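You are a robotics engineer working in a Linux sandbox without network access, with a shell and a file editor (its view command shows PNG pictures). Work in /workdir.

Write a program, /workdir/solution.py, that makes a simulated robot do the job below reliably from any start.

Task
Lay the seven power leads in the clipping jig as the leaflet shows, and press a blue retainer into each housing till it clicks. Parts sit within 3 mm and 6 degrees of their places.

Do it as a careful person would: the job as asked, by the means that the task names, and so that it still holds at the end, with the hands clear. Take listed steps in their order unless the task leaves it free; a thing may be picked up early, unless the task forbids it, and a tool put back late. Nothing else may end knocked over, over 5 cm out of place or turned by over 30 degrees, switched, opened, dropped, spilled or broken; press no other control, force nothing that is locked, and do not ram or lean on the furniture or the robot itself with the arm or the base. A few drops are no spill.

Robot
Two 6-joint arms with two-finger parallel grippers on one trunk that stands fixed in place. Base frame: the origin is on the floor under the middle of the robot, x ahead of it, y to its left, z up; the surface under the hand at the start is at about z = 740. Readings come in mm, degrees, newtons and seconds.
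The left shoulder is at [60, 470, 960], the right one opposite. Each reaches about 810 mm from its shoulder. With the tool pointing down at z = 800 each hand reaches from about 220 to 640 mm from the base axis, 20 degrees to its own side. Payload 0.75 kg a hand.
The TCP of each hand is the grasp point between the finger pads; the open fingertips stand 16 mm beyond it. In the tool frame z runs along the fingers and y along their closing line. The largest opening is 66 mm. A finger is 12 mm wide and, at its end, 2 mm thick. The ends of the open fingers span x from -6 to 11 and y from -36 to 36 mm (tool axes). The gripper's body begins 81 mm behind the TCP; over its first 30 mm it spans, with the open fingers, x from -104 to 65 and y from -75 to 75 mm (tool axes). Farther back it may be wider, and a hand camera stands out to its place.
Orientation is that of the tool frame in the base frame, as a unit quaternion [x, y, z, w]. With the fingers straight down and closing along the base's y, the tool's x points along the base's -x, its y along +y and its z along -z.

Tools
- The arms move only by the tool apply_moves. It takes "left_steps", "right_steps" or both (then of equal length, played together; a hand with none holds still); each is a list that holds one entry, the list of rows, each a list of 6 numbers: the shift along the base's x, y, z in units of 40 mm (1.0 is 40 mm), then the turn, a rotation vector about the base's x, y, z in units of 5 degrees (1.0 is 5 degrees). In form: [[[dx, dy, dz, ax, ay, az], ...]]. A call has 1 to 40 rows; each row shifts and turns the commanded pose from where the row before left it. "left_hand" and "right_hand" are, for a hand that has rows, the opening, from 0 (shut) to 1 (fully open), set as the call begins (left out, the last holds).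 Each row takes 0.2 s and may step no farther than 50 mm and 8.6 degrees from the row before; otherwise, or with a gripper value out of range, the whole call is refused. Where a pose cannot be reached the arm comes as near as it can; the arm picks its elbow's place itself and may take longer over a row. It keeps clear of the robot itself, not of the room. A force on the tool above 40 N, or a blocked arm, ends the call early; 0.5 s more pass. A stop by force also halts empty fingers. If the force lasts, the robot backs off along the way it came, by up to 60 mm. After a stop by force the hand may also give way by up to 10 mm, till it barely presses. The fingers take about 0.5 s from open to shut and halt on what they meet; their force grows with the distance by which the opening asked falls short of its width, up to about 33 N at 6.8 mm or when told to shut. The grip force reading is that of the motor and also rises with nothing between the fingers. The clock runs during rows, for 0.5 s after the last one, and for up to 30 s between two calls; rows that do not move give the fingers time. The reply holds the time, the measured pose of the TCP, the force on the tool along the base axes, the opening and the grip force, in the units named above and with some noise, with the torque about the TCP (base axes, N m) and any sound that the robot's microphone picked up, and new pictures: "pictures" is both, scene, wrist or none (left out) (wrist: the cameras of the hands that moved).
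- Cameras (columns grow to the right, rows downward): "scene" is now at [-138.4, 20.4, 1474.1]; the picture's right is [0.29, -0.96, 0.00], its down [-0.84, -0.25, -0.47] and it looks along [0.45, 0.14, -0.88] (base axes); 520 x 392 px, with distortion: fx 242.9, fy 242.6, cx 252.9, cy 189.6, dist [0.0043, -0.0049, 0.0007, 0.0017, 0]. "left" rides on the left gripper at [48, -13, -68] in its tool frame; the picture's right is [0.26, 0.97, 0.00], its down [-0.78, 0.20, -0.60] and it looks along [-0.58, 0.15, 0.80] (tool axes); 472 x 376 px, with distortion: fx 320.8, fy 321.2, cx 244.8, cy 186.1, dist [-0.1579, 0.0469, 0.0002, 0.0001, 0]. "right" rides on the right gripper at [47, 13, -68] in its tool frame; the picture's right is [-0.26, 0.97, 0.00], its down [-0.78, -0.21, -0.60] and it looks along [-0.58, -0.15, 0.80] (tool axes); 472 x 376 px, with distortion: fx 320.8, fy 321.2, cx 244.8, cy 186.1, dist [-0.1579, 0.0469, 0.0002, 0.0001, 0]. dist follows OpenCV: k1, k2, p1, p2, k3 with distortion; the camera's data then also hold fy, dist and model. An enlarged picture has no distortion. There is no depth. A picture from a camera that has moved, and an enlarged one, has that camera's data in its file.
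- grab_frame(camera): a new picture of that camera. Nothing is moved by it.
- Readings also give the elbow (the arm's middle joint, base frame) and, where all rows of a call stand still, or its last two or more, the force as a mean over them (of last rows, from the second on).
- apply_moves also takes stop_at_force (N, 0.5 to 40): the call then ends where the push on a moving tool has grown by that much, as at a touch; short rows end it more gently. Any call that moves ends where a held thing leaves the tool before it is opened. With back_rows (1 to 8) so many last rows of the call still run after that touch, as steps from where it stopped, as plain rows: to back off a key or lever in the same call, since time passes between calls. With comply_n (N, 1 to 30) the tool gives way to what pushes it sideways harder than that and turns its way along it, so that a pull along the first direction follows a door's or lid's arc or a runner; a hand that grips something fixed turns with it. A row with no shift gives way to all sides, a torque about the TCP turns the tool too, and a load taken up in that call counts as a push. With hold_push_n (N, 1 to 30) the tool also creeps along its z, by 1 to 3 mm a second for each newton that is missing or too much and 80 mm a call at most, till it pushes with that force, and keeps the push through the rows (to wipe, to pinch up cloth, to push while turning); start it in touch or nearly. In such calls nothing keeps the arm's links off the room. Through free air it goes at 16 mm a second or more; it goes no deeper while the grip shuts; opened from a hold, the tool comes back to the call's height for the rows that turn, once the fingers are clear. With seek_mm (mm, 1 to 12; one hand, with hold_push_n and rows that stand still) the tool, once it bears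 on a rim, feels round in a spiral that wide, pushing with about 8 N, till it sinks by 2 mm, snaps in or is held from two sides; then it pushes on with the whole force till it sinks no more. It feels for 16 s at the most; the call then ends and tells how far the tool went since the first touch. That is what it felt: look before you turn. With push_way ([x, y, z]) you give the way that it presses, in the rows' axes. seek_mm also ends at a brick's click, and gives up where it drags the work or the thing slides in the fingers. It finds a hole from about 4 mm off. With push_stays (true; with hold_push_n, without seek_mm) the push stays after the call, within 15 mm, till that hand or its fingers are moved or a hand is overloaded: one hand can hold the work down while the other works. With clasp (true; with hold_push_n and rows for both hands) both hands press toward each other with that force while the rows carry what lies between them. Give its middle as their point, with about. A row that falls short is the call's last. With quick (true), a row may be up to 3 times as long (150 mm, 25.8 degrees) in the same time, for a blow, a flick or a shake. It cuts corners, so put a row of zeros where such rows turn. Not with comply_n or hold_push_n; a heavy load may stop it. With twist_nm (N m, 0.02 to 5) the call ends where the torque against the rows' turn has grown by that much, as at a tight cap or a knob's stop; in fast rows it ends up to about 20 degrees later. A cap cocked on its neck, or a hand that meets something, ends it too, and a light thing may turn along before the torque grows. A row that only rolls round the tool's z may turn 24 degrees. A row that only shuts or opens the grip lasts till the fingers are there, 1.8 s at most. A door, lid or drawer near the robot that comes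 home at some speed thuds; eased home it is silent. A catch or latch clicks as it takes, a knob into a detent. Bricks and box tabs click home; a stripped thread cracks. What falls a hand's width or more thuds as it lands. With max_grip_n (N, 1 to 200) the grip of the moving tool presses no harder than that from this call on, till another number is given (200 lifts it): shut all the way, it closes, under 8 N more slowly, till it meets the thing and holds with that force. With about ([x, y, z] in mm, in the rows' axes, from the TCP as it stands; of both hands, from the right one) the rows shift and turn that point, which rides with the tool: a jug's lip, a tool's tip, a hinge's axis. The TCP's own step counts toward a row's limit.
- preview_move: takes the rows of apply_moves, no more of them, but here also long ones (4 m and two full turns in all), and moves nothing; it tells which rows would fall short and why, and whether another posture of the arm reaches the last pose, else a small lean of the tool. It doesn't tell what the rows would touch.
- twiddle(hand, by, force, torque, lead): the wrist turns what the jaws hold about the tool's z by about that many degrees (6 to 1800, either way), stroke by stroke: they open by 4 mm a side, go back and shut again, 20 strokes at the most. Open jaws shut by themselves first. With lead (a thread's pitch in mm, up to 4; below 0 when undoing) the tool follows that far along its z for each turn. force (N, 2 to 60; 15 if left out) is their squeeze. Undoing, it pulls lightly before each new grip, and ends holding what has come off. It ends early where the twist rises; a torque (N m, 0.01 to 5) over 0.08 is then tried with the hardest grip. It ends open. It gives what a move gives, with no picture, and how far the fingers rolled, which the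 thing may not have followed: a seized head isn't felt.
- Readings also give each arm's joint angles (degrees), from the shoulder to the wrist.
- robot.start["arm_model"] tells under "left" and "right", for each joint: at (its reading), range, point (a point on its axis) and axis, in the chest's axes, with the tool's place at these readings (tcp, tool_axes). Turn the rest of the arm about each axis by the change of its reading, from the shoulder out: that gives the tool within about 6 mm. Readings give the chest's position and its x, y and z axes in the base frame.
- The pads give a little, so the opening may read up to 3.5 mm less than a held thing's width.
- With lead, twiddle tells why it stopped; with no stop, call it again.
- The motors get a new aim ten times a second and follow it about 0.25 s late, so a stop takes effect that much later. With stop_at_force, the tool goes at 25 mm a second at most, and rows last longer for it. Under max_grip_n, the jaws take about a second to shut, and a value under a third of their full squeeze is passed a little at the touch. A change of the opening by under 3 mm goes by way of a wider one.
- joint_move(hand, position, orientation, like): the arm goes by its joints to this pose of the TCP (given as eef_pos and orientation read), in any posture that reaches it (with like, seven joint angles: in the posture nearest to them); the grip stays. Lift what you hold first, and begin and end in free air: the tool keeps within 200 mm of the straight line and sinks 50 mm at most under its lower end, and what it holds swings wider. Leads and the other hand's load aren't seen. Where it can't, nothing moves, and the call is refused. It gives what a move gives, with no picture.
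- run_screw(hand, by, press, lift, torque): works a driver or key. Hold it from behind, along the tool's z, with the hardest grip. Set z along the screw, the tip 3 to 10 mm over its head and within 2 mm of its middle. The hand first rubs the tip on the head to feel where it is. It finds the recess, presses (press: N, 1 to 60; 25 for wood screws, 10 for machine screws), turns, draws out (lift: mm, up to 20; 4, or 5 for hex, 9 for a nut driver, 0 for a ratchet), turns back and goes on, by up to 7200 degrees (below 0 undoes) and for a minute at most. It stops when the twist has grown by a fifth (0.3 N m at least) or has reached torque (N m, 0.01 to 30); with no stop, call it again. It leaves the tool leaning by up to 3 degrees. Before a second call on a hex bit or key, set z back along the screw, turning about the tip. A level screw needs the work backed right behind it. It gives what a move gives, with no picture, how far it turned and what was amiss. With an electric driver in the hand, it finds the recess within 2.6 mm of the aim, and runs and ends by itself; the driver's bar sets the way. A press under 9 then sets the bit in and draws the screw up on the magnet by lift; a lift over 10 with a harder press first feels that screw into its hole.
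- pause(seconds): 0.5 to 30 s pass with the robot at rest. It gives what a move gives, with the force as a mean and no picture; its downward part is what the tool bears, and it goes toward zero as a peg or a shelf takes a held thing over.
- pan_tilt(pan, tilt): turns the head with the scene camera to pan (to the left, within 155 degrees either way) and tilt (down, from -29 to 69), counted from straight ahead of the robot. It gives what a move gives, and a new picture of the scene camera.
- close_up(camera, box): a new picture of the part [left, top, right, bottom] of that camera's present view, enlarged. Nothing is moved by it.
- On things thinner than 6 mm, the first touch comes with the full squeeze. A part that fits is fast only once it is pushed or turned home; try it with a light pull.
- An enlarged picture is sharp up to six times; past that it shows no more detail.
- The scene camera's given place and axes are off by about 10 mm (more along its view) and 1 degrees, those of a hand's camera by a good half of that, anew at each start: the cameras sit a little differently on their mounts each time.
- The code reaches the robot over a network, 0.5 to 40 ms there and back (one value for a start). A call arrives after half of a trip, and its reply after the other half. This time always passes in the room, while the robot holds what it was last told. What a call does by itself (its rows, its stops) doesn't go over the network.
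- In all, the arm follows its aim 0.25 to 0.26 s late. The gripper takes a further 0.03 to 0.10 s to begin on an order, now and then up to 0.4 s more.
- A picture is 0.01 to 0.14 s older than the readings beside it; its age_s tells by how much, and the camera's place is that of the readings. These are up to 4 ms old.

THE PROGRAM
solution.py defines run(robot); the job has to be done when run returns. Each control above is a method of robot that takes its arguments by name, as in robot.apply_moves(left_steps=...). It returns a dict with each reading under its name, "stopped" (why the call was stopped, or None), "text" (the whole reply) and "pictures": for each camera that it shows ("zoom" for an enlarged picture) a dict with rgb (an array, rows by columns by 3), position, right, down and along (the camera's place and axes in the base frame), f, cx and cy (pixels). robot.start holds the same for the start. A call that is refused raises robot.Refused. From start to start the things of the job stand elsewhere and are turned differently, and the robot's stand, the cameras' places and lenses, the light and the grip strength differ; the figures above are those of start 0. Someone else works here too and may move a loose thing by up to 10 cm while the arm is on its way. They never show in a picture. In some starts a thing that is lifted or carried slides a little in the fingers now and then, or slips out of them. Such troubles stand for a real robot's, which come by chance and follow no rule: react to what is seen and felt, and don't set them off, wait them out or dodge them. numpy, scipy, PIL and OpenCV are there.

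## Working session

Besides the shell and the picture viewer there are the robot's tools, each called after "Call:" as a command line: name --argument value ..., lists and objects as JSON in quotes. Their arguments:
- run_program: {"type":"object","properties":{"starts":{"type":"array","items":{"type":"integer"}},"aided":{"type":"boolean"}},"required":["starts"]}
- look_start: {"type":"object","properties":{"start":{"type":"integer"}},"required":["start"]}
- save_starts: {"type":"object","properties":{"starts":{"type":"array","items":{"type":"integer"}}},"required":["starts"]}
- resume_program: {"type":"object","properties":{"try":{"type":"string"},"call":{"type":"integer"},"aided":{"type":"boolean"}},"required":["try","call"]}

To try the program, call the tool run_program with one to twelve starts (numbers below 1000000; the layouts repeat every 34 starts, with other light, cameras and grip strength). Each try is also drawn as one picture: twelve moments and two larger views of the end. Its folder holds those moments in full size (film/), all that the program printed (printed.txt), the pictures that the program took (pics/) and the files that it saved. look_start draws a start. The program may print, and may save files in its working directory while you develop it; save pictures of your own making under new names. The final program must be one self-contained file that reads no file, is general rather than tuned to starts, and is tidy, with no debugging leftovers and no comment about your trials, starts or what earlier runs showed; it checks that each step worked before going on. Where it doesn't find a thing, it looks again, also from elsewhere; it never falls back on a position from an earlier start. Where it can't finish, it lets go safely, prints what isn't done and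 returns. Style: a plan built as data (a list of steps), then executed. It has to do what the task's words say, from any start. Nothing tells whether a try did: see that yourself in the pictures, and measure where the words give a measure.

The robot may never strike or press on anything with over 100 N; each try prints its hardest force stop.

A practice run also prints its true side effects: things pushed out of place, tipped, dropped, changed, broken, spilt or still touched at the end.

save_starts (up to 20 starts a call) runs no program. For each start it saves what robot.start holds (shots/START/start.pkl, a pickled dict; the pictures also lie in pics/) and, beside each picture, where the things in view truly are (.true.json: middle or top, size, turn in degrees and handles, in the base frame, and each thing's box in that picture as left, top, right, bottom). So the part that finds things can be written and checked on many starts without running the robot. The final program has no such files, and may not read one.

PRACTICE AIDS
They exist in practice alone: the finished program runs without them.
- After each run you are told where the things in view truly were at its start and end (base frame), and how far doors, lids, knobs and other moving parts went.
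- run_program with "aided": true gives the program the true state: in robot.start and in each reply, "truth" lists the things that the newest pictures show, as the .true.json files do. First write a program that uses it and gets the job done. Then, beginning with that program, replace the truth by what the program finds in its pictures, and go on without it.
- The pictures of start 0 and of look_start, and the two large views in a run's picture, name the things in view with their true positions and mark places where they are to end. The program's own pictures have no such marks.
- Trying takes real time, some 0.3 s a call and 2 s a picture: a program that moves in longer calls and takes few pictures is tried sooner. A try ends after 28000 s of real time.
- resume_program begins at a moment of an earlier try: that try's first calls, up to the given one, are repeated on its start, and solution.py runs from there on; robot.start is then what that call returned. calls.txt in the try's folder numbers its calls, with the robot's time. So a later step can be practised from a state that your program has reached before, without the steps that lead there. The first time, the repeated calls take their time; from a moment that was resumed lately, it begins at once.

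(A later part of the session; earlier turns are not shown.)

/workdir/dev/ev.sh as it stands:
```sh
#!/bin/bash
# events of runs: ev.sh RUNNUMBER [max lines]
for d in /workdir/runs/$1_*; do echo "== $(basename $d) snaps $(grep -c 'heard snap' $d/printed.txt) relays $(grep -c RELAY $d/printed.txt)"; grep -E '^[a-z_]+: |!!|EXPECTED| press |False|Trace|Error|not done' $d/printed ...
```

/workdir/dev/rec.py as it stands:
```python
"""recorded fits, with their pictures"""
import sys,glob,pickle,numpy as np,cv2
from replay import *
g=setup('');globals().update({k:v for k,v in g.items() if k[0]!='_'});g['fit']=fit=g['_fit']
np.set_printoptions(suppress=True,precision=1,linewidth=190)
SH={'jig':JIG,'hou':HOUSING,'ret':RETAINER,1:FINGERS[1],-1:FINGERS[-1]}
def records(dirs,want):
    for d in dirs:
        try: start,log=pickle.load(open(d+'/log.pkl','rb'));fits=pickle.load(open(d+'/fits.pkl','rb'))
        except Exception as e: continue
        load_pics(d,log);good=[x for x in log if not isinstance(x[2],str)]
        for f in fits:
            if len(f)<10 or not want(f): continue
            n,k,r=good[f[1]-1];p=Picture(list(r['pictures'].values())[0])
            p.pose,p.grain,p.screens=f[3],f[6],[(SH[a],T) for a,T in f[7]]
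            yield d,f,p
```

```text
truly, at the end (base frame, mm): power lead middle [477.0, 185.0, 758.0], turned -90.0 degrees; power lead middle [477.0, 225.0, 758.0], turned -90.0 degrees; power lead middle [477.0, 265.0, 758.0], turned -90.0 degrees; power lead middle [477.0, 105.0, 758.0], turned -90.0 degrees; power lead middle [477.0, 145.0, 758.0], turned -90.0 degrees; power lead middle [477.0, 25.0, 758.0], turned -90.0 degrees; power lead middle [477.0, 65.0, 758.0], turned -90.0 degrees; power lead retainer middle [472.0, 185.0, 758.0], turned -90.0 degrees; power lead retainer middle [472.0, 145.0, 758.0], turned -90.0 degrees; power lead retainer middle [472.0, 105.0, 759.0], turned -90.0 degrees; power lead retainer middle [472.0, 65.0, 759.0], turned -90.0 degrees; power lead retainer middle [472.0, 25.0, 758.0], turned -90.0 degrees; pink lead small plug middle [351.0, 514.0, 746.0], turned -90.0 degrees; pink test lead middle [298.0, 532.0, 743.0]; pink lead large plug middle [400.0, 544.0, 747.0], turned -90.0 degrees; orange lead small plug middle [351.0, 593.0, 746.0], turned -90.0 degrees
=================================================================================================================================================================================================================================================================================================================================================================================================================================================================================================================================================================================================================================================================================================================================================================================================================================================================================================================================================================================================================================================================================================================================================================================================================================================================================================================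=======================================================================================================================================================================================================================================================================================================================================================================================================================================================================================================================================================================================================================================================================================================================================================================================================================================================================================================================================================================================================================================================================================================================================================================================================================================
 628.8 END [3, 3, 3, 3, 3, 3, 3] calls 582

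start 56: the program ran to its end; ended at 648 s after 583 calls; force stops 0; side effects: none; picture: runs/034_start56/film.png
truly, at the start (base frame, mm): power lead middle [408.0, 312.0, 750.0], turned -121.0 degrees; power lead middle [539.0, 347.0, 750.0], turned -114.0 degrees; power lead middle [521.0, 439.0, 750.0], turned -120.0 degrees; power lead middle [531.0, -67.0, 750.0], turned -105.0 degrees; power lead middle [373.0, -60.0, 750.0], turned -60.0 degrees; power lead middle [521.0, -124.0, 750.0], turned -107.0 degrees; power lead middle [358.0, -142.0, 750.0], turned -70.0 degrees; power lead retainer middle [275.0, 237.0, 754.0], turned -87.0 degrees; power lead retainer middle [275.0, 197.0, 754.0], turned -91.0 degrees; power lead retainer middle [275.0, 157.0, 754.0], turned -87.0 degrees; power lead retainer middle [274.0, 117.0, 754.0], turned -90.0 degrees; power lead retainer middle [274.0, 77.0, 754.0], turned -87.0 degrees; power lead retainer middle [274.0, 37.0, 754.0], turned -88.0 degrees; power lead retainer middle [274.0, -2.0, 754.0], turned -96.0 degrees; pink lead small plug middle [351.0, 514.0, 746.0], turned -90.0 degrees; retainer rest middle [274.0, 117.0, 745.0], turned -90.0 degrees
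truly, at the end (base frame, mm): power lead middle [477.0, 185.0, 758.0], turned -90.0 degrees; power lead middle [477.0, 225.0, 758.0], turned -90.0 degrees; power lead middle [477.0, 265.0, 758.0], turned -90.0 degrees; power lead middle [477.0, 105.0, 758.0], turned -90.0 degrees; power lead middle [477.0, 145.0, 758.0], turned -90.0 degrees; power lead middle [477.0, 25.0, 758.0], turned -90.0 degrees; power lead middle [477.0, 65.0, 758.0], turned -90.0 degrees; power lead retainer middle [472.0, 185.0, 758.0], turned -90.0 degrees; power lead retainer middle [472.0, 145.0, 758.0], turned -90.0 degrees; power lead retainer middle [472.0, 105.0, 758.0], turned -90.0 degrees; power lead retainer middle [472.0, 65.0, 758.0], turned -90.0 degrees; power lead retainer middle [472.0, 25.0, 758.0], turned -90.0 degrees; pink lead small plug middle [351.0, 514.0, 746.0], turned -90.0 degrees; pink test lead middle [298.0, 532.0, 743.0]; pink lead large plug middle [400.0, 544.0, 747.0], turned -90.0 degrees; orange lead small plug middle [351.0, 593.0, 746.0], turned -90.0 degrees
======================================================================================================================================================================================================================================================================================================================================================================================================================================================================================================================================================================================================================================================================================================================================================================================================================================================================================================================================================================================================================================================================================================================================================================================================================================================================================================================================================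==================================================================================================================================================================================================================================================================================================================================================================================================================================================================================================================================================================================================================================================================================================================================================================================================================================================================================================================================================================================================================================================================================================================================================================================================
 648.4 END [3, 3, 3, 3, 3, 3, 3] calls 583

start 57: the program ran to its end; ended at 603 s after 549 calls; force stops 0; side effects: none; picture: runs/034_start57/film.png
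truly, at the start (base frame, mm): power lead middle [643.0, 227.0, 750.0], turned -75.0 degrees; power lead middle [585.0, 283.0, 750.0], turned -83.0 degrees; power lead middle [703.0, 336.0, 750.0], turned -114.0 degrees; power lead middle [475.0, -133.0, 750.0], turned -70.0 degrees; power lead middle [614.0, -194.0, 750.0], turned -92.0 degrees; power lead middle [595.0, -241.0, 750.0], turned -96.0 degrees; power lead middle [507.0, -276.0, 750.0], turned -89.0 degrees; power lead retainer middle [377.0, 288.0, 754.0], turned -89.0 degrees; power lead retainer middle [375.0, 249.0, 754.0], turned -94.0 degrees; power lead retainer middle [373.0, 209.0, 754.0], turned -90.0 degrees; power lead retainer middle [371.0, 169.0, 754.0], turned -93.0 degrees; power lead retainer middle [369.0, 129.0, 754.0], turned -90.0 degrees; power lead retainer middle [367.0, 89.0, 754.0], turned -91.0 degrees; power lead retainer middle [365.0, 50.0, 754.0], turned -99.0 degrees; retainer rest middle [371.0, 169.0, 745.0], turned -93.0 degrees; pink test lead middle [398.0, 432.0, 743.0]
truly, at the end (base frame, mm): power lead middle [577.0, 85.0, 758.0], turned -90.0 degrees; power lead middle [577.0, 125.0, 758.0], turned -90.0 degrees; power lead middle [577.0, 165.0, 758.0], turned -90.0 degrees; power lead middle [576.0, 45.0, 759.0], turned -90.0 degrees; power lead middle [577.0, 5.0, 758.0], turned -90.0 degrees; power lead middle [577.0, -74.0, 758.0], turned -90.0 degrees; power lead middle [576.0, -35.0, 758.0], turned -87.0 degrees; power lead retainer middle [572.0, 165.0, 759.0], turned -90.0 degrees; power lead retainer middle [572.0, 125.0, 758.0], turned -90.0 degrees; power lead retainer middle [572.0, 85.0, 758.0], turned -90.0 degrees; power lead retainer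 middle [571.0, 45.0, 759.0], turned -90.0 degrees; power lead retainer middle [572.0, 5.0, 758.0], turned -90.0 degrees; power lead retainer middle [571.0, -35.0, 759.0], turned -87.0 degrees; power lead retainer middle [572.0, -74.0, 758.0], turned -90.0 degrees; orange test lead middle [398.0, 511.0, 743.0]; pink test lead middle [398.0, 432.0, 743.0]
===========================================================================================================================================================================================================================================================================================================================================================================================================================================================================================================================================================================================================================================================================================================================================================================================================================================================================================================================================================================================================================================================================================================================================================================================================================================================================================================================================================================================================================================================================================================================================================================================================================================================================================================================================================================================================================================================================================================================================================================================================================================================================================================================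=============================================================================================================================================================================================================================================================================================================================================================================================================================
 603.0 END [3, 3, 3, 3, 3, 3, 3] calls 549

start 58: the program ran to its end; ended at 721 s after 679 calls; force stops 0; side effects: none; picture: runs/034_start58/film.png
truly, at the start (base frame, mm): power lead middle [603.0, 333.0, 750.0], turned -101.0 degrees; power lead middle [591.0, 382.0, 750.0], turned -87.0 degrees; power lead middle [548.0, 449.0, 750.0], turned -78.0 degrees; power lead middle [534.0, -37.0, 750.0], turned -75.0 degrees; power lead middle [501.0, -93.0, 750.0], turned -92.0 degrees; power lead middle [642.0, -174.0, 750.0], turned -63.0 degrees; power lead middle [538.0, -146.0, 750.0], turned -93.0 degrees; power lead retainer middle [357.0, 377.0, 754.0], turned -74.0 degrees; power lead retainer middle [366.0, 339.0, 754.0], turned -78.0 degrees; power lead retainer middle [375.0, 299.0, 754.0], turned -74.0 degrees; power lead retainer middle [384.0, 261.0, 754.0], turned -77.0 degrees; power lead retainer middle [392.0, 221.0, 754.0], turned -74.0 degrees; power lead retainer middle [401.0, 183.0, 754.0], turned -75.0 degrees; power lead retainer middle [410.0, 145.0, 754.0], turned -83.0 degrees; retainer rest middle [383.0, 261.0, 745.0], turned -77.0 degrees; pink lead small plug middle [451.0, 514.0, 746.0], turned -90.0 degrees
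truly, at the end (base frame, mm): power lead middle [577.0, 185.0, 758.0], turned -90.0 degrees; power lead middle [576.0, 225.0, 758.0], turned -92.0 degrees; power lead middle [577.0, 265.0, 758.0], turned -90.0 degrees; power lead middle [577.0, 145.0, 758.0], turned -90.0 degrees; power lead middle [577.0, 65.0, 758.0], turned -90.0 degrees; power lead middle [577.0, 25.0, 758.0], turned -90.0 degrees; power lead middle [577.0, 105.0, 758.0], turned -90.0 degrees; power lead retainer middle [572.0, 185.0, 758.0], turned -90.0 degrees; power lead retainer middle [572.0, 145.0, 758.0], turned -90.0 degrees; power lead retainer middle [572.0, 105.0, 759.0], turned -90.0 degrees; power lead retainer middle [572.0, 65.0, 759.0], turned -90.0 degrees; power lead retainer middle [572.0, 25.0, 759.0], turned -90.0 degrees; pink test lead middle [398.0, 532.0, 743.0]; pink lead small plug middle [451.0, 514.0, 746.0], turned -90.0 degrees; orange test lead middle [398.0, 611.0, 743.0]; orange lead small plug middle [451.0, 593.0, 746.0], turned -90.0 degrees
================================================================================================================================================================================================================================================================================================================================================================================================================================================================================================================================================================================================================================================================================================================================================================================================================================================================================================================================================================================================================================================================================================================================================================================================================================================================================================================================================================================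========================================================================================================================================================================================================================================================================================================================================================================================================================================================================================================================================================================================================================================================================================================================================================================================================================================================================================================================================================================================================================================================================================================================================================================
 720.9 END [3, 3, 3, 3, 3, 3, 3] calls 679

start 59: the program ran to its end; ended at 611 s after 572 calls; force stops 0; side effects: none; picture: runs/034_start59/film.png
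truly, at the start (base frame, mm): power lead middle [491.0, 225.0, 750.0], turned -98.0 degrees; power lead middle [365.0, 278.0, 750.0], turned -106.0 degrees; power lead middle [382.0, 381.0, 750.0], turned -66.0 degrees; power lead middle [470.0, -138.0, 750.0], turned -104.0 degrees; power lead middle [310.0, -169.0, 750.0], turned -74.0 degrees; power lead middle [423.0, -219.0, 750.0], turned -79.0 degrees; power lead middle [426.0, -273.0, 750.0], turned -75.0 degrees; power lead retainer middle [219.0, 128.0, 754.0], turned -78.0 degrees; power lead retainer middle [225.0, 89.0, 754.0], turned -83.0 degrees; power lead retainer middle [231.0, 49.0, 754.0], turned -79.0 degrees; power lead retainer middle [236.0, 10.0, 754.0], turned -82.0 degrees; power lead retainer middle [242.0, -30.0, 754.0], turned -79.0 degrees; power lead retainer middle [248.0, -69.0, 754.0], turned -80.0 degrees; power lead retainer middle [253.0, -108.0, 754.0], turned -88.0 degrees; retainer rest middle [236.0, 10.0, 745.0], turned -82.0 degrees; pink lead small plug middle [301.0, 414.0, 746.0], turned -90.0 degrees
truly, at the end (base frame, mm): power lead middle [427.0, 85.0, 758.0], turned -90.0 degrees; power lead middle [427.0, 125.0, 758.0], turned -90.0 degrees; power lead middle [427.0, 165.0, 758.0], turned -90.0 degrees; power lead middle [427.0, 45.0, 758.0], turned -90.0 degrees; power lead middle [427.0, 5.0, 758.0], turned -90.0 degrees; power lead middle [427.0, -35.0, 758.0], turned -90.0 degrees; power lead middle [427.0, -75.0, 758.0], turned -90.0 degrees; power lead retainer middle [422.0, 165.0, 758.0], turned -90.0 degrees; power lead retainer middle [422.0, 125.0, 759.0], turned -90.0 degrees; power lead retainer middle [422.0, 85.0, 758.0], turned -90.0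 degrees; power lead retainer middle [422.0, 45.0, 758.0], turned -90.0 degrees; power lead retainer middle [422.0, 5.0, 758.0], turned -90.0 degrees; power lead retainer middle [422.0, -35.0, 758.0], turned -90.0 degrees; power lead retainer middle [422.0, -75.0, 758.0], turned -90.0 degrees; orange lead small plug middle [301.0, 493.0, 746.0], turned -90.0 degrees; pink lead large plug middle [350.0, 444.0, 747.0], turned -90.0 degrees
======================================================================================================================================================================================================================================================================================================================================================================================================================================================================================================================================================================================================================================================================================================================================================================================================================================================================================================================================================================================================================================================================================================================================================================================================================================================================================================================================================================================================================================================================================================================================================================================================================================================================================================================================================================================================================================================================================================================================================================================================================================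==================================================================================================================================================================================================================================================================================================================================================================================================================================================================================================================
 610.8 END [3, 3, 3, 3, 3, 3, 3] calls 572

start 60: the program ran to its end; ended at 580 s after 549 calls; force stops 0; side effects: none; picture: runs/034_start60/film.png
truly, at the start (base frame, mm): power lead middle [586.0, 204.0, 750.0], turned -103.0 degrees; power lead middle [515.0, 269.0, 750.0], turned -76.0 degrees; power lead middle [639.0, 379.0, 750.0], turned -68.0 degrees; power lead middle [619.0, -117.0, 750.0], turned -88.0 degrees; power lead middle [487.0, -145.0, 750.0], turned -87.0 degrees; power lead middle [643.0, -205.0, 750.0], turned -61.0 degrees; power lead middle [510.0, -254.0, 750.0], turned -54.0 degrees; power lead retainer middle [369.0, 133.0, 754.0], turned -82.0 degrees; power lead retainer middle [373.0, 94.0, 754.0], turned -86.0 degrees; power lead retainer middle [376.0, 54.0, 754.0], turned -82.0 degrees; power lead retainer middle [379.0, 15.0, 754.0], turned -85.0 degrees; power lead retainer middle [383.0, -26.0, 754.0], turned -82.0 degrees; power lead retainer middle [386.0, -65.0, 754.0], turned -83.0 degrees; power lead retainer middle [390.0, -104.0, 754.0], turned -91.0 degrees; retainer rest middle [379.0, 15.0, 745.0], turned -85.0 degrees; pink lead small plug middle [451.0, 414.0, 746.0], turned -90.0 degrees
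truly, at the end (base frame, mm): power lead middle [577.0, 85.0, 758.0], turned -90.0 degrees; power lead middle [577.0, 125.0, 758.0], turned -90.0 degrees; power lead middle [576.0, 165.0, 758.0], turned -91.0 degrees; power lead middle [577.0, 45.0, 758.0], turned -90.0 degrees; power lead middle [577.0, -35.0, 758.0], turned -90.0 degrees; power lead middle [576.0, -75.0, 758.0], turned -89.0 degrees; power lead middle [577.0, 5.0, 758.0], turned -90.0 degrees; power lead retainer middle [571.0, 165.0, 759.0], turned -91.0 degrees; power lead retainer middle [572.0, 125.0, 758.0], turned -90.0 degrees; power lead retainer middle [572.0, 85.0, 758.0], turned -90.0 degrees; power lead retainer middle [572.0, 45.0, 759.0], turned -90.0 degrees; power lead retainer middle [572.0, 5.0, 758.0], turned -90.0 degrees; power lead retainer middle [572.0, -35.0, 759.0], turned -90.0 degrees; power lead retainer middle [571.0, -75.0, 759.0], turned -89.0 degrees; orange test lead middle [398.0, 511.0, 743.0]; pink test lead middle [398.0, 432.0, 743.0]
========================================================================================================================================================================================================================================================================================================================================================================================================================================================================================================================================================================================================================================================================================================================================================================================================================================================================================================================================================================================================================================================================================================================================================================================================================================================================================================================================================================================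================================================================================================================================================================================================================================================================================================================================================================================================================================================================================================================================================================================================================================================================================================================================================================================================================================================================================================================================================================================================================================================================================================================================================================
 580.1 END [3, 3, 3, 3, 3, 3, 3] calls 549

start 54: the program ran to its end; ended at 651 s after 586 calls; force stops 0; side effects: none; picture: runs/034_start54/film.png
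truly, at the start (base frame, mm): power lead middle [493.0, 325.0, 750.0], turned -91.0 degrees; power lead middle [634.0, 333.0, 750.0], turned -95.0 degrees; power lead middle [532.0, 433.0, 750.0], turned -56.0 degrees; power lead middle [573.0, -30.0, 750.0], turned -85.0 degrees; power lead middle [499.0, -79.0, 750.0], turned -104.0 degrees; power lead middle [586.0, -105.0, 750.0], turned -79.0 degrees; power lead middle [610.0, -171.0, 750.0], turned -91.0 degrees; power lead retainer middle [368.0, 221.0, 754.0], turned -84.0 degrees; power lead retainer middle [370.0, 182.0, 754.0], turned -89.0 degrees; power lead retainer middle [371.0, 142.0, 754.0], turned -85.0 degrees; power lead retainer middle [373.0, 102.0, 754.0], turned -88.0 degrees; power lead retainer middle [374.0, 62.0, 754.0], turned -85.0 degrees; power lead retainer middle [376.0, 22.0, 754.0], turned -86.0 degrees; power lead retainer middle [378.0, -17.0, 754.0], turned -94.0 degrees; retainer rest middle [372.0, 102.0, 745.0], turned -88.0 degrees; pink lead small plug middle [451.0, 514.0, 746.0], turned -90.0 degrees
truly, at the end (base frame, mm): power lead middle [576.0, 185.0, 758.0], turned -92.0 degrees; power lead middle [577.0, 225.0, 758.0], turned -90.0 degrees; power lead middle [577.0, 265.0, 758.0], turned -90.0 degrees; power lead middle [577.0, 145.0, 758.0], turned -90.0 degrees; power lead middle [576.0, 25.0, 759.0], turned -90.0 degrees; power lead middle [577.0, 105.0, 758.0], turned -90.0 degrees; power lead middle [577.0, 65.0, 758.0], turned -90.0 degrees; power lead retainer middle [571.0, 185.0, 759.0], turned -92.0 degrees; power lead retainer middle [572.0, 145.0, 759.0], turned -90.0 degrees; power lead retainer middle [572.0, 105.0, 759.0], turned -90.0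 degrees; power lead retainer middle [572.0, 65.0, 759.0], turned -90.0 degrees; power lead retainer middle [571.0, 25.0, 759.0], turned -90.0 degrees; pink test lead middle [398.0, 532.0, 743.0]; pink lead small plug middle [451.0, 514.0, 746.0], turned -90.0 degrees; orange test lead middle [398.0, 611.0, 743.0]; pink lead large plug middle [500.0, 544.0, 747.0], turned -90.0 degrees
===========================================================================================================================================================================================================================================================================================================================================================================================================================================================================================================================================================================================================================================================================================================================================================================================================================================================================================================================================================================================================================================================================================================================================================================================================================================================================================================================================================================================================================================================================================================================================================================================================================================================================================================================================================================================================================================================================================================================================================================================================================================================================================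=============================================================================================================================================================================================================================================================================================================================================================================================================================================================
 650.7 END [3, 3, 3, 3, 3, 3, 3] calls 586

start 50: the program ran to its end; ended at 1140 s after 1096 calls; force stops 0; side effects: none; picture: runs/034_start50/film.png
truly, at the start (base frame, mm): power lead middle [446.0, 210.0, 750.0], turned -117.0 degrees; power lead middle [530.0, 258.0, 750.0], turned -115.0 degrees; power lead middle [458.0, 354.0, 750.0], turned -95.0 degrees; power lead middle [538.0, -120.0, 750.0], turned -69.0 degrees; power lead middle [555.0, -198.0, 750.0], turned -91.0 degrees; power lead middle [593.0, -249.0, 750.0], turned -62.0 degrees; power lead middle [406.0, -255.0, 750.0], turned -84.0 degrees; power lead retainer middle [321.0, 171.0, 754.0], turned -88.0 degrees; power lead retainer middle [320.0, 132.0, 754.0], turned -93.0 degrees; power lead retainer middle [318.0, 91.0, 754.0], turned -89.0 degrees; power lead retainer middle [317.0, 52.0, 754.0], turned -92.0 degrees; power lead retainer middle [315.0, 11.0, 754.0], turned -89.0 degrees; power lead retainer middle [314.0, -29.0, 754.0], turned -90.0 degrees; power lead retainer middle [313.0, -67.0, 754.0], turned -98.0 degrees; retainer rest middle [316.0, 52.0, 745.0], turned -92.0 degrees; leaflet middle [702.0, 94.0, 873.0], turned -87.0 degrees
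truly, at the end (base frame, mm): power lead middle [477.0, 85.0, 758.0], turned -90.0 degrees; power lead middle [477.0, 125.0, 758.0], turned -90.0 degrees; power lead middle [477.0, 165.0, 758.0], turned -90.0 degrees; power lead middle [476.0, 5.0, 759.0], turned -90.0 degrees; power lead middle [485.0, -30.0, 767.0], turned -82.0 degrees; power lead middle [476.0, -75.0, 758.0], turned -87.0 degrees; power lead middle [477.0, 45.0, 758.0], turned -90.0 degrees; power lead retainer middle [472.0, 165.0, 758.0], turned -90.0 degrees; power lead retainer middle [472.0, 125.0, 759.0], turned -90.0 degrees; power lead retainer middle [472.0, 85.0, 758.0], turned -90.0 degrees; power lead retainer middle [472.0, 45.0, 758.0], turned -90.0 degrees; power lead retainer middle [471.0, 5.0, 759.0], turned -90.0 degrees; power lead retainer middle [481.0, -31.0, 766.0], turned -82.0 degrees; power lead retainer middle [472.0, -75.0, 758.0], turned -87.0 degrees; orange lead small plug middle [351.0, 493.0, 746.0], turned -90.0 degrees; orange test lead middle [298.0, 511.0, 743.0]
==========================================================================================================================================================================================================================================================================================================================================================================================================================================================================================================================================================================================================================================================================================================================================================================================================================================================================================================================================================================================================================================================================================================================================================================================================================================================================================================================================================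=============================================================================================================================================================================================================================================================================================================================================================================================================================================================================================================================================================================================================================================================================================================================================================================================================================================================================================================================================================================================================================================================================================================================================================================================
1140.1 END [3, 0, 3, 3, 3, 3, 3] calls 1096

start 51: the program ran to its end; ended at 573 s after 534 calls; force stops 0; side effects: none; picture: runs/034_start51/film.png
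truly, at the start (base frame, mm): power lead middle [532.0, 150.0, 750.0], turned -126.0 degrees; power lead middle [344.0, 265.0, 750.0], turned -95.0 degrees; power lead middle [547.0, 256.0, 750.0], turned -85.0 degrees; power lead middle [546.0, -173.0, 750.0], turned -86.0 degrees; power lead middle [496.0, -220.0, 750.0], turned -92.0 degrees; power lead middle [569.0, -291.0, 750.0], turned -108.0 degrees; power lead middle [369.0, -260.0, 750.0], turned -75.0 degrees; power lead retainer middle [285.0, 5.0, 754.0], turned -89.0 degrees; power lead retainer middle [283.0, -34.0, 754.0], turned -93.0 degrees; power lead retainer middle [281.0, -75.0, 754.0], turned -90.0 degrees; power lead retainer middle [280.0, -114.0, 754.0], turned -92.0 degrees; power lead retainer middle [278.0, -155.0, 754.0], turned -90.0 degrees; power lead retainer middle [276.0, -194.0, 754.0], turned -91.0 degrees; power lead retainer middle [275.0, -233.0, 754.0], turned -98.0 degrees; retainer rest middle [279.0, -114.0, 745.0], turned -92.0 degrees; leaflet middle [727.0, 40.0, 873.0], turned -90.0 degrees
truly, at the end (base frame, mm): power lead middle [477.0, 35.0, 758.0], turned -90.0 degrees; power lead middle [477.0, 115.0, 758.0], turned -90.0 degrees; power lead middle [477.0, 75.0, 758.0], turned -90.0 degrees; power lead middle [477.0, -5.0, 758.0], turned -90.0 degrees; power lead middle [477.0, -45.0, 758.0], turned -90.0 degrees; power lead middle [477.0, -125.0, 758.0], turned -90.0 degrees; power lead middle [477.0, -85.0, 758.0], turned -90.0 degrees; power lead retainer middle [472.0, 115.0, 758.0], turned -90.0 degrees; power lead retainer middle [472.0, 75.0, 759.0], turned -90.0 degrees; power lead retainer middle [472.0, 35.0, 758.0], turned -90.0 degrees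; orange lead small plug middle [351.0, 443.0, 746.0], turned -90.0 degrees; green lead small plug middle [351.0, 522.0, 746.0], turned -90.0 degrees; orange test lead middle [298.0, 461.0, 743.0]; orange lead large plug middle [400.0, 473.0, 747.0], turned -90.0 degrees; green test lead middle [298.0, 540.0, 743.0]; green lead large plug middle [400.0, 552.0, 747.0], turned -90.0 degrees
========================================================================================================================================================================================================================================================================================================================================================================================================================================================================================================================================================================================================================================================================================================================================================================================================================================================================================================================================================================================================================================================================================================================================================================================================================================================================================================================================================================================================================================================================================================================================================================================================================================================================================================================================================================================================================================================================================================================================================================================================================================================================================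================================================================================================================================================================================================================================================================================================================================================================================================================================================================
 573.3 END [3, 3, 3, 3, 3, 3, 3] calls 534

start 52: the program ran to its end; ended at 550 s after 529 calls; force stops 0; side effects: none; picture: runs/034_start52/film.png
truly, at the start (base frame, mm): power lead middle [495.0, 218.0, 750.0], turned -110.0 degrees; power lead middle [420.0, 300.0, 750.0], turned -99.0 degrees; power lead middle [466.0, 358.0, 750.0], turned -91.0 degrees; power lead middle [475.0, -142.0, 750.0], turned -88.0 degrees; power lead middle [391.0, -191.0, 750.0], turned -101.0 degrees; power lead middle [496.0, -217.0, 750.0], turned -90.0 degrees; power lead middle [364.0, -269.0, 750.0], turned -120.0 degrees; power lead retainer middle [270.0, 107.0, 754.0], turned -94.0 degrees; power lead retainer middle [265.0, 68.0, 754.0], turned -99.0 degrees; power lead retainer middle [259.0, 28.0, 754.0], turned -95.0 degrees; power lead retainer middle [254.0, -11.0, 754.0], turned -98.0 degrees; power lead retainer middle [248.0, -51.0, 754.0], turned -95.0 degrees; power lead retainer middle [243.0, -91.0, 754.0], turned -96.0 degrees; power lead retainer middle [238.0, -129.0, 754.0], turned -104.0 degrees; retainer rest middle [253.0, -11.0, 745.0], turned -98.0 degrees; pink lead small plug middle [351.0, 414.0, 746.0], turned -90.0 degrees
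truly, at the end (base frame, mm): power lead middle [477.0, 85.0, 758.0], turned -90.0 degrees; power lead middle [477.0, 125.0, 758.0], turned -90.0 degrees; power lead middle [477.0, 165.0, 758.0], turned -90.0 degrees; power lead middle [477.0, 45.0, 758.0], turned -90.0 degrees; power lead middle [477.0, 5.0, 758.0], turned -90.0 degrees; power lead middle [477.0, -35.0, 758.0], turned -91.0 degrees; power lead middle [477.0, -75.0, 758.0], turned -91.0 degrees; power lead retainer middle [472.0, 5.0, 758.0], turned -90.0 degrees; power lead retainer middle [472.0, 165.0, 758.0], turned -90.0 degrees; power lead retainer middle [472.0, -35.0, 758.0], turned -91.0 degrees; power lead retainer middle [472.0, 125.0, 758.0], turned -90.0 degrees; power lead retainer middle [472.0, 45.0, 758.0], turned -90.0 degrees; power lead retainer middle [472.0, -75.0, 758.0], turned -91.0 degrees; orange lead small plug middle [351.0, 493.0, 746.0], turned -90.0 degrees; orange test lead middle [298.0, 511.0, 743.0]; pink test lead middle [298.0, 432.0, 743.0]
====================================================================================================================================================================================================================================================================================================================================================================================================================================================================================================================================================================================================================================================================================================================================================================================================================================================================================================================================================================================================================================================================================================================================================================================================================================================================================================================================================================================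====================================================================================================================================================================================================================================================================================================================================================================================================================================================================================================================================================================================================================================================================================================================================================================================================================================================================================================================================================================================================================================================================================================================================================================
 550.1 END [3, 3, 3, 3, 3, 3, 3] calls 529
```

```bash
cd /workdir/dev; ./ev.sh 034 22
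```

```text
== 034_start21 snaps 7 relays 0
== 034_start22 snaps 7 relays 3
== 034_start50 snaps 7 relays 0
 548.7 examined -2 1 EXPECTED 3
clip: something is in the right hand's way
clip: the retainer is not where it was seen
clip: the retainer is not where it was seen
 686.1 press -2 call 639
 745.4 examined -2 1 EXPECTED 3
clip: something is in the right hand's way
clip: no loose retainer is to be seen
clip: no loose retainer is to be seen
 866.4 examined -2 2 EXPECTED 1
 866.4 press -2 call 820
 892.2 examined -2 0 EXPECTED 3
 946.7    spotted [-24.27 -73.21  10.54   2.94 -19.44   7.69] False
lay: the lead is not where it was seen
 977.1 examined -2 1 EXPECTED 0
clip: no loose retainer is to be seen
clip: no loose retainer is to be seen
clip: no loose retainer is to be seen
clip: no loose retainer is to be seen
1132.9 examined -2 0 EXPECTED 1
not done: nest 2 from the right lacks its lead and retainer
== 034_start51 snaps 7 relays 0
== 034_start52 snaps 7 relays 0
== 034_start54 snaps 7 relays 3
== 034_start55 snaps 7 relays 0
== 034_start56 snaps 7 relays 3
== 034_start57 snaps 7 relays 1
== 034_start58 snaps 7 relays 4
lay: something is in the left hand's way
clip: the retainer is not where it was seen
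== 034_start59 snaps 7 relays 0
 358.2    spotted [-215.23  -74.21   -0.62    0.25   -0.2    11.41] False
 518.0 press 2 call 478
== 034_start60 snaps 7 relays 1
```

View /workdir/runs/034_start50/film.png

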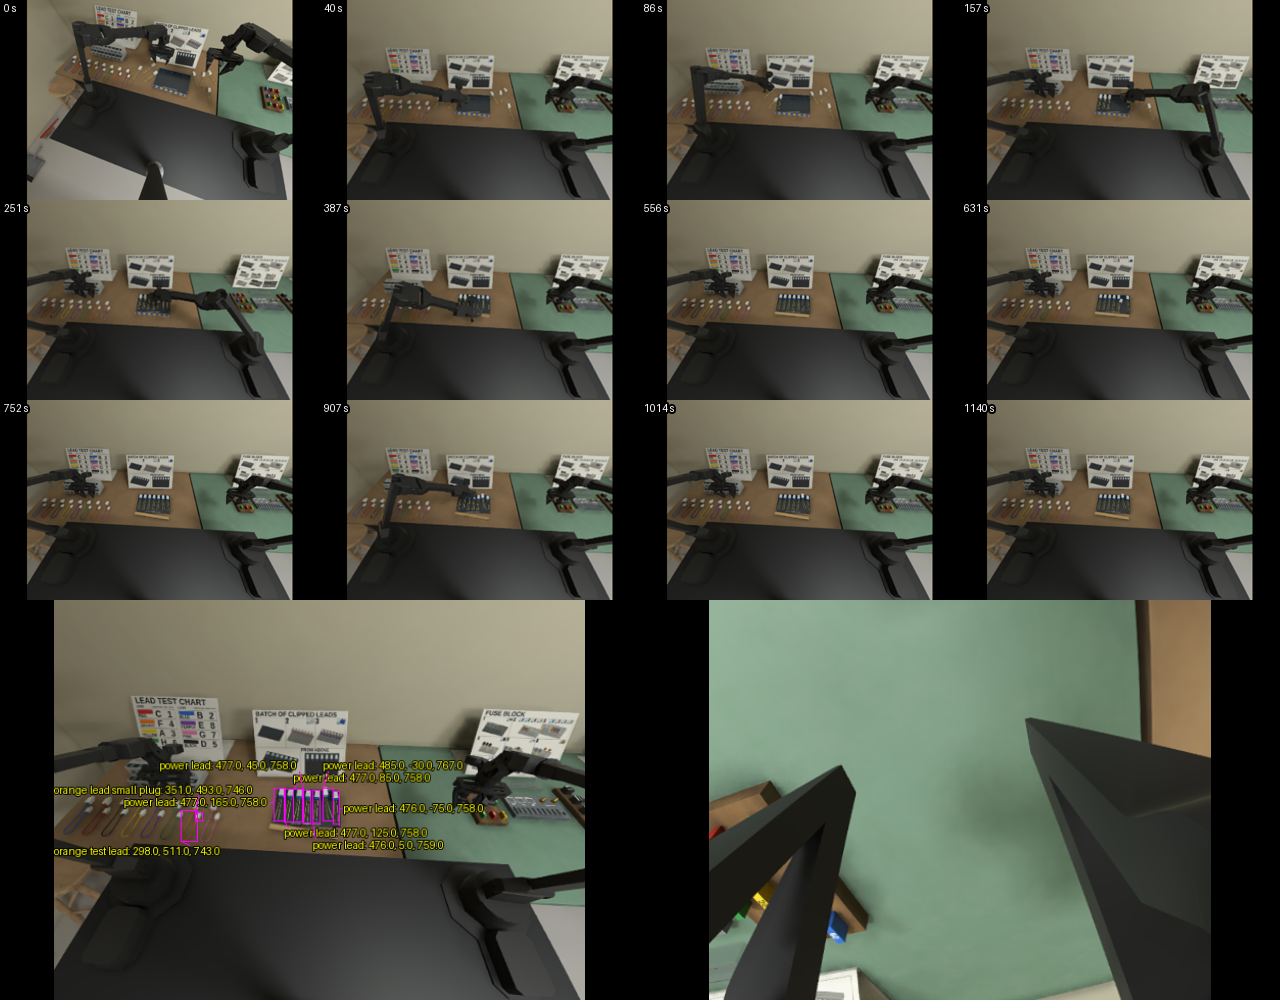

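```bash
cd /workdir/runs/034_start50; n=$(grep -n 'examined -2 1 EXPECTED 3' printed.txt | head -1 | cut -d: -f1); sed -n "$((n-24)),$((n+3))p" printed.txt | cut -c1-190; echo ......; n=$(grep -n 'press -2 call 639' printed.txt | head -1 | cut -d: -f1); sed -n "$((n-6)),$((n+40))p" printed.txt | cut -c1-190; cat ../../dev/t_pic.py; cat ../../dev/mont.py
```

```text
 530.3 inspect 1 call 494
 532.6   mv l tip [-65.3  52.1  45. ] err [0.6 0.  0. ] b [-0.1  0.6 -0.5] F [-5.  7.  2.] w 53.0
 533.5    fit#214 call 497 jig sup 0.90/283 d [ 0.    0.02 -0.14 -0.02  0.01  0.01] chi 0.3
 533.5    fit#215 call 498 hou sup 1.00/70 d [ 0.23 -0.2   0.03  0.01 -0.16  0.11] chi 1.1
 533.5    fit#216 call 498 hou sup 1.00/70 d [ 0.21 -0.21  0.02 -0.   -0.52  0.13] chi 0.3
 533.5 examined 1 3 
 533.5 inspect 0 call 498
 535.8   mv l tip [-65.3  11.4  45.2] err [ 0.6 -0.6  0.2] b [-0.1  0.6 -0.5] F [-6.  9.  1.] w 53.0
 536.8    fit#217 call 501 jig sup 0.91/312 d [-0.37 -0.26 -0.06 -0.01  0.03 -0.01] chi 0.8
 536.8    fit#218 call 502 hou sup 0.99/70 d [ 0.19 -0.27  0.03  0.02 -0.15  0.02] chi 1.1
 536.8    fit#219 call 502 hou sup 0.99/76 d [ 0.06 -0.27  0.14  0.04 -0.36  0.05] chi 0.3
 536.8 examined 0 3 
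 536.8 inspect -1 call 502
 539.0   mv l tip [-65.4 -27.4  45.2] err [0.4 0.5 0.2] b [-0.1  0.6 -0.5] F [-6. 12.  1.] w 53.0
 540.0    fit#220 call 505 jig sup 0.90/309 d [ 0.1   0.24  0.24  0.05 -0.04  0.  ] chi 0.6
 540.0    fit#221 call 506 hou sup 1.00/70 d [ 0.27 -0.18  0.03  0.01 -0.11  0.13] chi 1.0
 540.0    fit#222 call 506 hou sup 1.00/75 d [ 0.12 -0.18  0.16  0.03 -0.23  0.15] chi 0.2
 540.0 examined -1 3 
 540.0 inspect -2 call 506
 542.3   mv l tip [-65.7 -28.   79.7] err [-0.3 -0.3 -0.3] b [-0.1  0.6 -0.5] F [ 1. -2. -5.] w 53.0
 547.8   mv r tip [ -73.4 -103.3   42.2] err [-0.3 -1.8 -2.8] b [0. 0. 0.] F [-1.  1.  1.] w 53.0
 548.7    fit#223 call 512 jig sup 0.78/195 d [-0.01  0.12  0.14  0.02 -0.01 -0.01] chi 0.3
 548.7    fit#224 call 513 hou sup 1.00/47 d [ 0.37  0.46  0.03 -0.04 -0.11  0.05] chi 1.5
 548.7    fit#225 call 513 hou sup 1.00/56 d [ 0.21  0.4   0.14 -0.48 -0.61 -0.03] chi 0.5
 548.7 examined -2 1 EXPECTED 3
 548.7 inspect -3 call 513
 551.0   mv r tip [ -73.2 -141.8   44.8] err [-0.1 -0.2 -0.2] b [0. 0. 0.] F [ 6. 10. -4.] w 53.0
 551.9    fit#226 call 516 jig sup 0.75/165 d [ 0.09 -0.41 -0.07 -0.05  0.   -0.03] chi 0.7
......
 680.6   lean 10 tip [-42.2 -80.7  11.1] F [-17.  12.   3.] held [-38.5 -80.6   7.2   0.4  17.3  -0.5]
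 684.1   mv l tip [-51.  -70.8  45.1] err [ 0.1  1.7 -1.1] b [0.7 0.4 0.4] F [  8. -15.  -5.] w 34.1
 686.1    fit#368 call 638 jig sup 0.89/277 d [-0.01  0.29  0.1   0.03 -0.    0.  ] chi 0.7
 686.1    fit#369 call 639 hou sup 0.90/72 d [-0.96  0.05 -0.04 -0.01 -0.06  1.68] chi 2.6
 686.1    fit#370 call 639 hou sup 0.97/73 d [-0.03  0.05  0.18  0.05 -4.78  1.52] chi 1.4
 686.1 examined -2 2 
 686.1 press -2 call 639
 688.2   mv l tip [-49.7 -71.7  80.1] err [ 0.5 -0.2  0.1] b [ 0.8  1.3 -0.2] F [ 1. -4. -5.] w 53.0
 694.0   mv r tip [-82.8 -78.4  39.9] err [0.9 1.6 1.4] b [0. 0. 0.] F [-1. -1.  3.] w 52.8
 694.0    fit#371 call 644 jig sup 0.93/315 d [ 0.16  0.25  0.34  0.09  0.01 -0.06] chi 0.4
 696.2   mv r tip [-84.1 -83.2  11.3] err [-0.4 -3.2 -1.2] b [0.4 0.8 0.8] F [-0. -0.  4.] w 0.0
 697.6   mv r tip [-69.9 -79.6   8.1] err [-1.3  0.4 -0.5] b [ 0.3 -0.8  0.1] F [-4. -8.  3.] w 0.0
 698.3   nudge [ 2.  -0.3  0.3] tip [-67.1 -80.1   8.8] F [-4. -7.  4.]
 699.0   nudge [ 2.   0.1 -0.2] tip [-65.7 -80.1   8.5] F [-5. -7.  4.]
 699.8   nudge [2. 0. 0.] tip [-63.5 -80.3   8.6] F [-4. -8.  4.]
 700.5   nudge [ 2.   0.2 -0.1] tip [-61.6 -79.5   8.6] F [-5. -8.  3.]
 701.3   nudge [ 2.  -0.3 -0. ] tip [-59.1 -80.    8.6] F [-4. -8.  3.]
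 702.0   nudge [ 2.  0. -0.] tip [-57.2 -79.5   8.4] F [-4. -6.  2.]
 702.8   nudge [ 2.  -0.3  0.1] tip [-55.4 -80.2   8.7] F [-5. -8.  3.]
 703.5   nudge [ 2.   0.1 -0.1] tip [-53.5 -79.7   9. ] F [-6. -8.  3.]
 704.2   nudge [ 2.  -0.2 -0.3] tip [-51.9 -79.8   8. ] F [-5. -7.  3.]
 704.9   nudge [ 2.  -0.2  0.3] tip [-50.3 -79.7   8.1] F [-5. -8.  4.]
 705.7   nudge [ 2. -0.  0.] tip [-50.1 -79.3   7.7] F [ -6. -10.   4.]
 706.4   nudge [ 2. -0.  0.] tip [-50.  -77.    7.6] F [-6. -8.  3.]
 707.4   lean 1.5 tip [-49.9 -75.5   7.5] F [-8. -7.  3.]
 708.3   lean 3 tip [-50.  -75.1   7.5] F [-10.  -9.   4.]
 709.3   lean 5 tip [-49.9 -75.    7.6] F [-10.  -5.   4.]
 710.2   lean 7 tip [-49.8 -74.8   7.5] F [-14.  -9.   2.]
 711.4   lean 10 tip [-49.7 -74.4   7.6] F [-16.  -3.   3.]
 713.9   mv r tip [-67.9 -79.4  43.6] err [0.8 0.6 0.1] b [-0.3 -0.6 -0.1] F [ 6. 10. -6.] w 0.0
 715.3    fit#372 call 666 jig sup 0.89/302 d [ 0.1  -0.12 -0.07 -0.01 -0.01 -0.02] chi 0.4
 715.3    fit#373 call 667 hou sup 0.79/100 d [-0.8   0.29 -0.05 -0.   -0.05 -0.7 ] chi 2.0
 715.3    fit#374 call 667 hou sup 0.92/104 d [ 0.53  0.41 -0.01  0.35 -5.16  0.24] chi 1.4
 715.3 examined -2 3 
 715.3 clip -1 call 667
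 715.3 clip 0 call 667
 715.3 clip 1 call 667
 715.3 clip 2 call 667
 715.3 clip 3 call 667
 715.3 inspect 3 call 667
 717.5   mv r tip [-68.1 -79.1  80.5] err [0.2 1.7 0.5] b [-0.3 -0.6 -0.1] F [ 0. -0. -6.] w 52.6
 722.6   mv l tip [-67.3 133.8  44.1] err [-1.4  1.8 -0.9] b [0. 0. 0.] F [-1.  1.  2.] w 53.0
 723.5    fit#375 call 673 jig sup 0.88/154 d [ 0.2   0.17 -0.    0.05 -0.03 -0.01] chi 0.3
 723.5    fit#376 call 674 hou sup 1.00/70 d [ 0.26 -0.25  0.03  0.02 -0.17  0.14] chi 1.2
 723.5    fit#377 call 674 hou sup 1.00/70 d [ 0.29 -0.27 -0.01  0.   -0.56  0.18] chi 0.4
 723.5 examined 3 3 
 723.5 inspect 2 call 674
"""python3 t_pic.py RUN first last [camera] -> prints picture files of those calls"""
import sys,pickle
from replay import load_pics
d=sys.argv[1];start,log=pickle.load(open(d+'/log.pkl','rb'));load_pics(d,log)
good=[x for x in log if not isinstance(x[2],str)]
print(*[p['file'] for n,k,r in good[int(sys.argv[2])-1:int(sys.argv[3])] for c,p in r.get('pictures',{}).items() if len(sys.argv)<5 or c in sys.argv[4]])
import sys,cv2,numpy as np
out=sys.argv[1];nc=int(sys.argv[2]);sc=float(sys.argv[3]);fs=sys.argv[4:]
ims=[]
for f in fs:
    im=cv2.imread(f)
    if sc!=1: im=cv2.resize(im,None,fx=sc,fy=sc,interpolation=cv2.INTER_AREA if sc<1 else cv2.INTER_CUBIC)
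    cv2.putText(im,f.split('/')[-1][:-4],(3,14),0,0.5,(0,255,255),1);ims.append(im)
H=max(i.shape[0] for i in ims);W=max(i.shape[1] for i in ims)
nr=-(-len(ims)//nc);M=np.zeros((nr*H,nc*W,3),np.uint8)
for k,i in enumerate(ims): M[k//nc*H:k//nc*H+i.shape[0],k%nc*W:k%nc*W+i.shape[1]]=i
cv2.imwrite(out,M)
```

```bash
cd /workdir/dev; R=../runs/034_start50; python3 mont.py /tmp/m.png 2 1 $(python3 t_pic.py $R 506 506) $(python3 t_pic.py $R 512 513) $(python3 t_pic.py $R 517 517); python3 -c "
import cv2;print(cv2.imread('/tmp/m.png').shape)"; cat replay.py; cat t_blue.py; cat t_seat.py
```

```text
(752, 944, 3)
"""python3 dev/replay.py RUN [upto-call] : reruns the current sources against a run's recorded replies"""
import glob,sys,os
src=''.join(open(f).read() for f in sorted(glob.glob('/workdir/dev/src/*.py'))+['/workdir/dev/dbg.py','/workdir/dev/hooks.py'])
def setup(run_dir,own=False):
    g={'__name__':'sol'}
    text=open(run_dir+'/solution.py').read() if own else src
    open('/tmp/sol.py','w').write(text);exec(compile(text,'/tmp/sol.py','exec'),g);g['OFFLINE']=True
    return g
def load_pics(run_dir,log):
    import cv2
    files=[f for f in sorted(glob.glob(run_dir+'/pics/*.png'),key=lambda f:int(os.path.basename(f).split('_')[0])) if not os.path.basename(f).startswith('000_')]
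    slots=[(c,d) for n,k,r in log if not isinstance(r,str) for c,d in r.get('pictures',{}).items()]
    assert len(files)==len(slots),(len(files),len(slots))
    for f,(c,d) in zip(files,slots):
        assert f.endswith(c+'.png')
        d['file']=f
        if 'rgb' not in d: d['rgb']=cv2.imread(f)[...,::-1]
class Done(BaseException): pass
def play(run_dir,upto=10**9,own=False,quiet=False,patch=None):
    g=setup(run_dir,own)
    if patch: patch(g)
    start,log=g['pickle'].load(open(run_dir+'/log.pkl','rb'))
    load_pics(run_dir,log)
    class Fake:
        Refused=type('Refused',(Exception,),{})
        def __init__(s): s.start=start;s.i=0
        def __getattr__(s,n):
            def call(**k):
                if s.i>=min(upto,len(log)) or log[s.i][0]!=n: raise Done
                s.i+=1
                if isinstance(log[s.i-1][2],str): raise s.Refused(log[s.i-1][2])
                return log[s.i-1][2]
            return call
    if quiet: g['say']=lambda *a:None
    try: g['run'](Fake())
    except Done: pass
    return g,g['JOB'][0],log
if __name__=='__main__': play(sys.argv[1],int(sys.argv[2]) if len(sys.argv)>2 else 10**9)
import sys,glob,pickle,numpy as np,replay
for d in sys.argv[1:]:
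    g=replay.setup(d);globals().update({k:v for k,v in g.items() if not k.startswith('__')})
    start,log=pickle.load(open(d+'/log.pkl','rb'));replay.load_pics(d,log)
    log=[l for l in log if not isinstance(l[2],str)]
    R=pickle.load(open(d+'/fits.pkl','rb'));out={'measure':[],'examine':[]}
    for r in R:
        if r[2]!='ret' or r[8] not in out or r[9]<0.7: continue
        p=Picture(next(iter(log[r[1]-1][2]['pictures'].values())))
        c=p.colours(p.pixels(carry(r[4],[[(-4,-5,4),(-4,5,4)] if r[8]=='measure' else [(-6,0,8)]])))[0]
        out[r[8]].append(((c[:,2]/c[:,1]).min(),(c[:,2]/c[:,0]).min()))
    print(d[-11:],*[(k,len(v),np.sort(v,0)[:2].T.round(2).tolist()) for k,v in out.items() if v])
from rec import *
for d,f,p in records(sys.argv[1:],lambda f:f[2]=='ret' and f[8]=='examine'):
    prior=f[5];old=difference(prior,f[4])[0]
    xs=np.arange(-16,6,0.25)
    pts=carry(prior,block(xs+HEEL[0],(-7,0,7),(0,))).reshape(len(xs),3,3)
    red,green,blue=p.colours(p.pixels(pts)).transpose(2,0,1)
    t=np.median((blue-red)/(blue+red+30),1)
    rise=t[4:]-t[:-4];i=rise.argmax()
    top=carry(prior,[(-4,-6,8),(-4,6,8)]);r,g_,b=p.colours(p.pixels(top[None]))[0].T
    o=fit(p,RETAINER,prior@shift(xs[i+2]),spread(1.5,0.4,0.4,1,2,2))
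    print(d[-11:],f[0],'old %.2f %.1f'%(f[9],old),'onset %.2f %.2f'%(xs[i+2],rise[i]),'blue',int(p.is_blue(top)),'%.2f %.2f'%((b/g_).min(),(b/r).min()),'fit %.2f %.1f'%(o.support,difference(prior,o.pose)[0]),flush=True)
```

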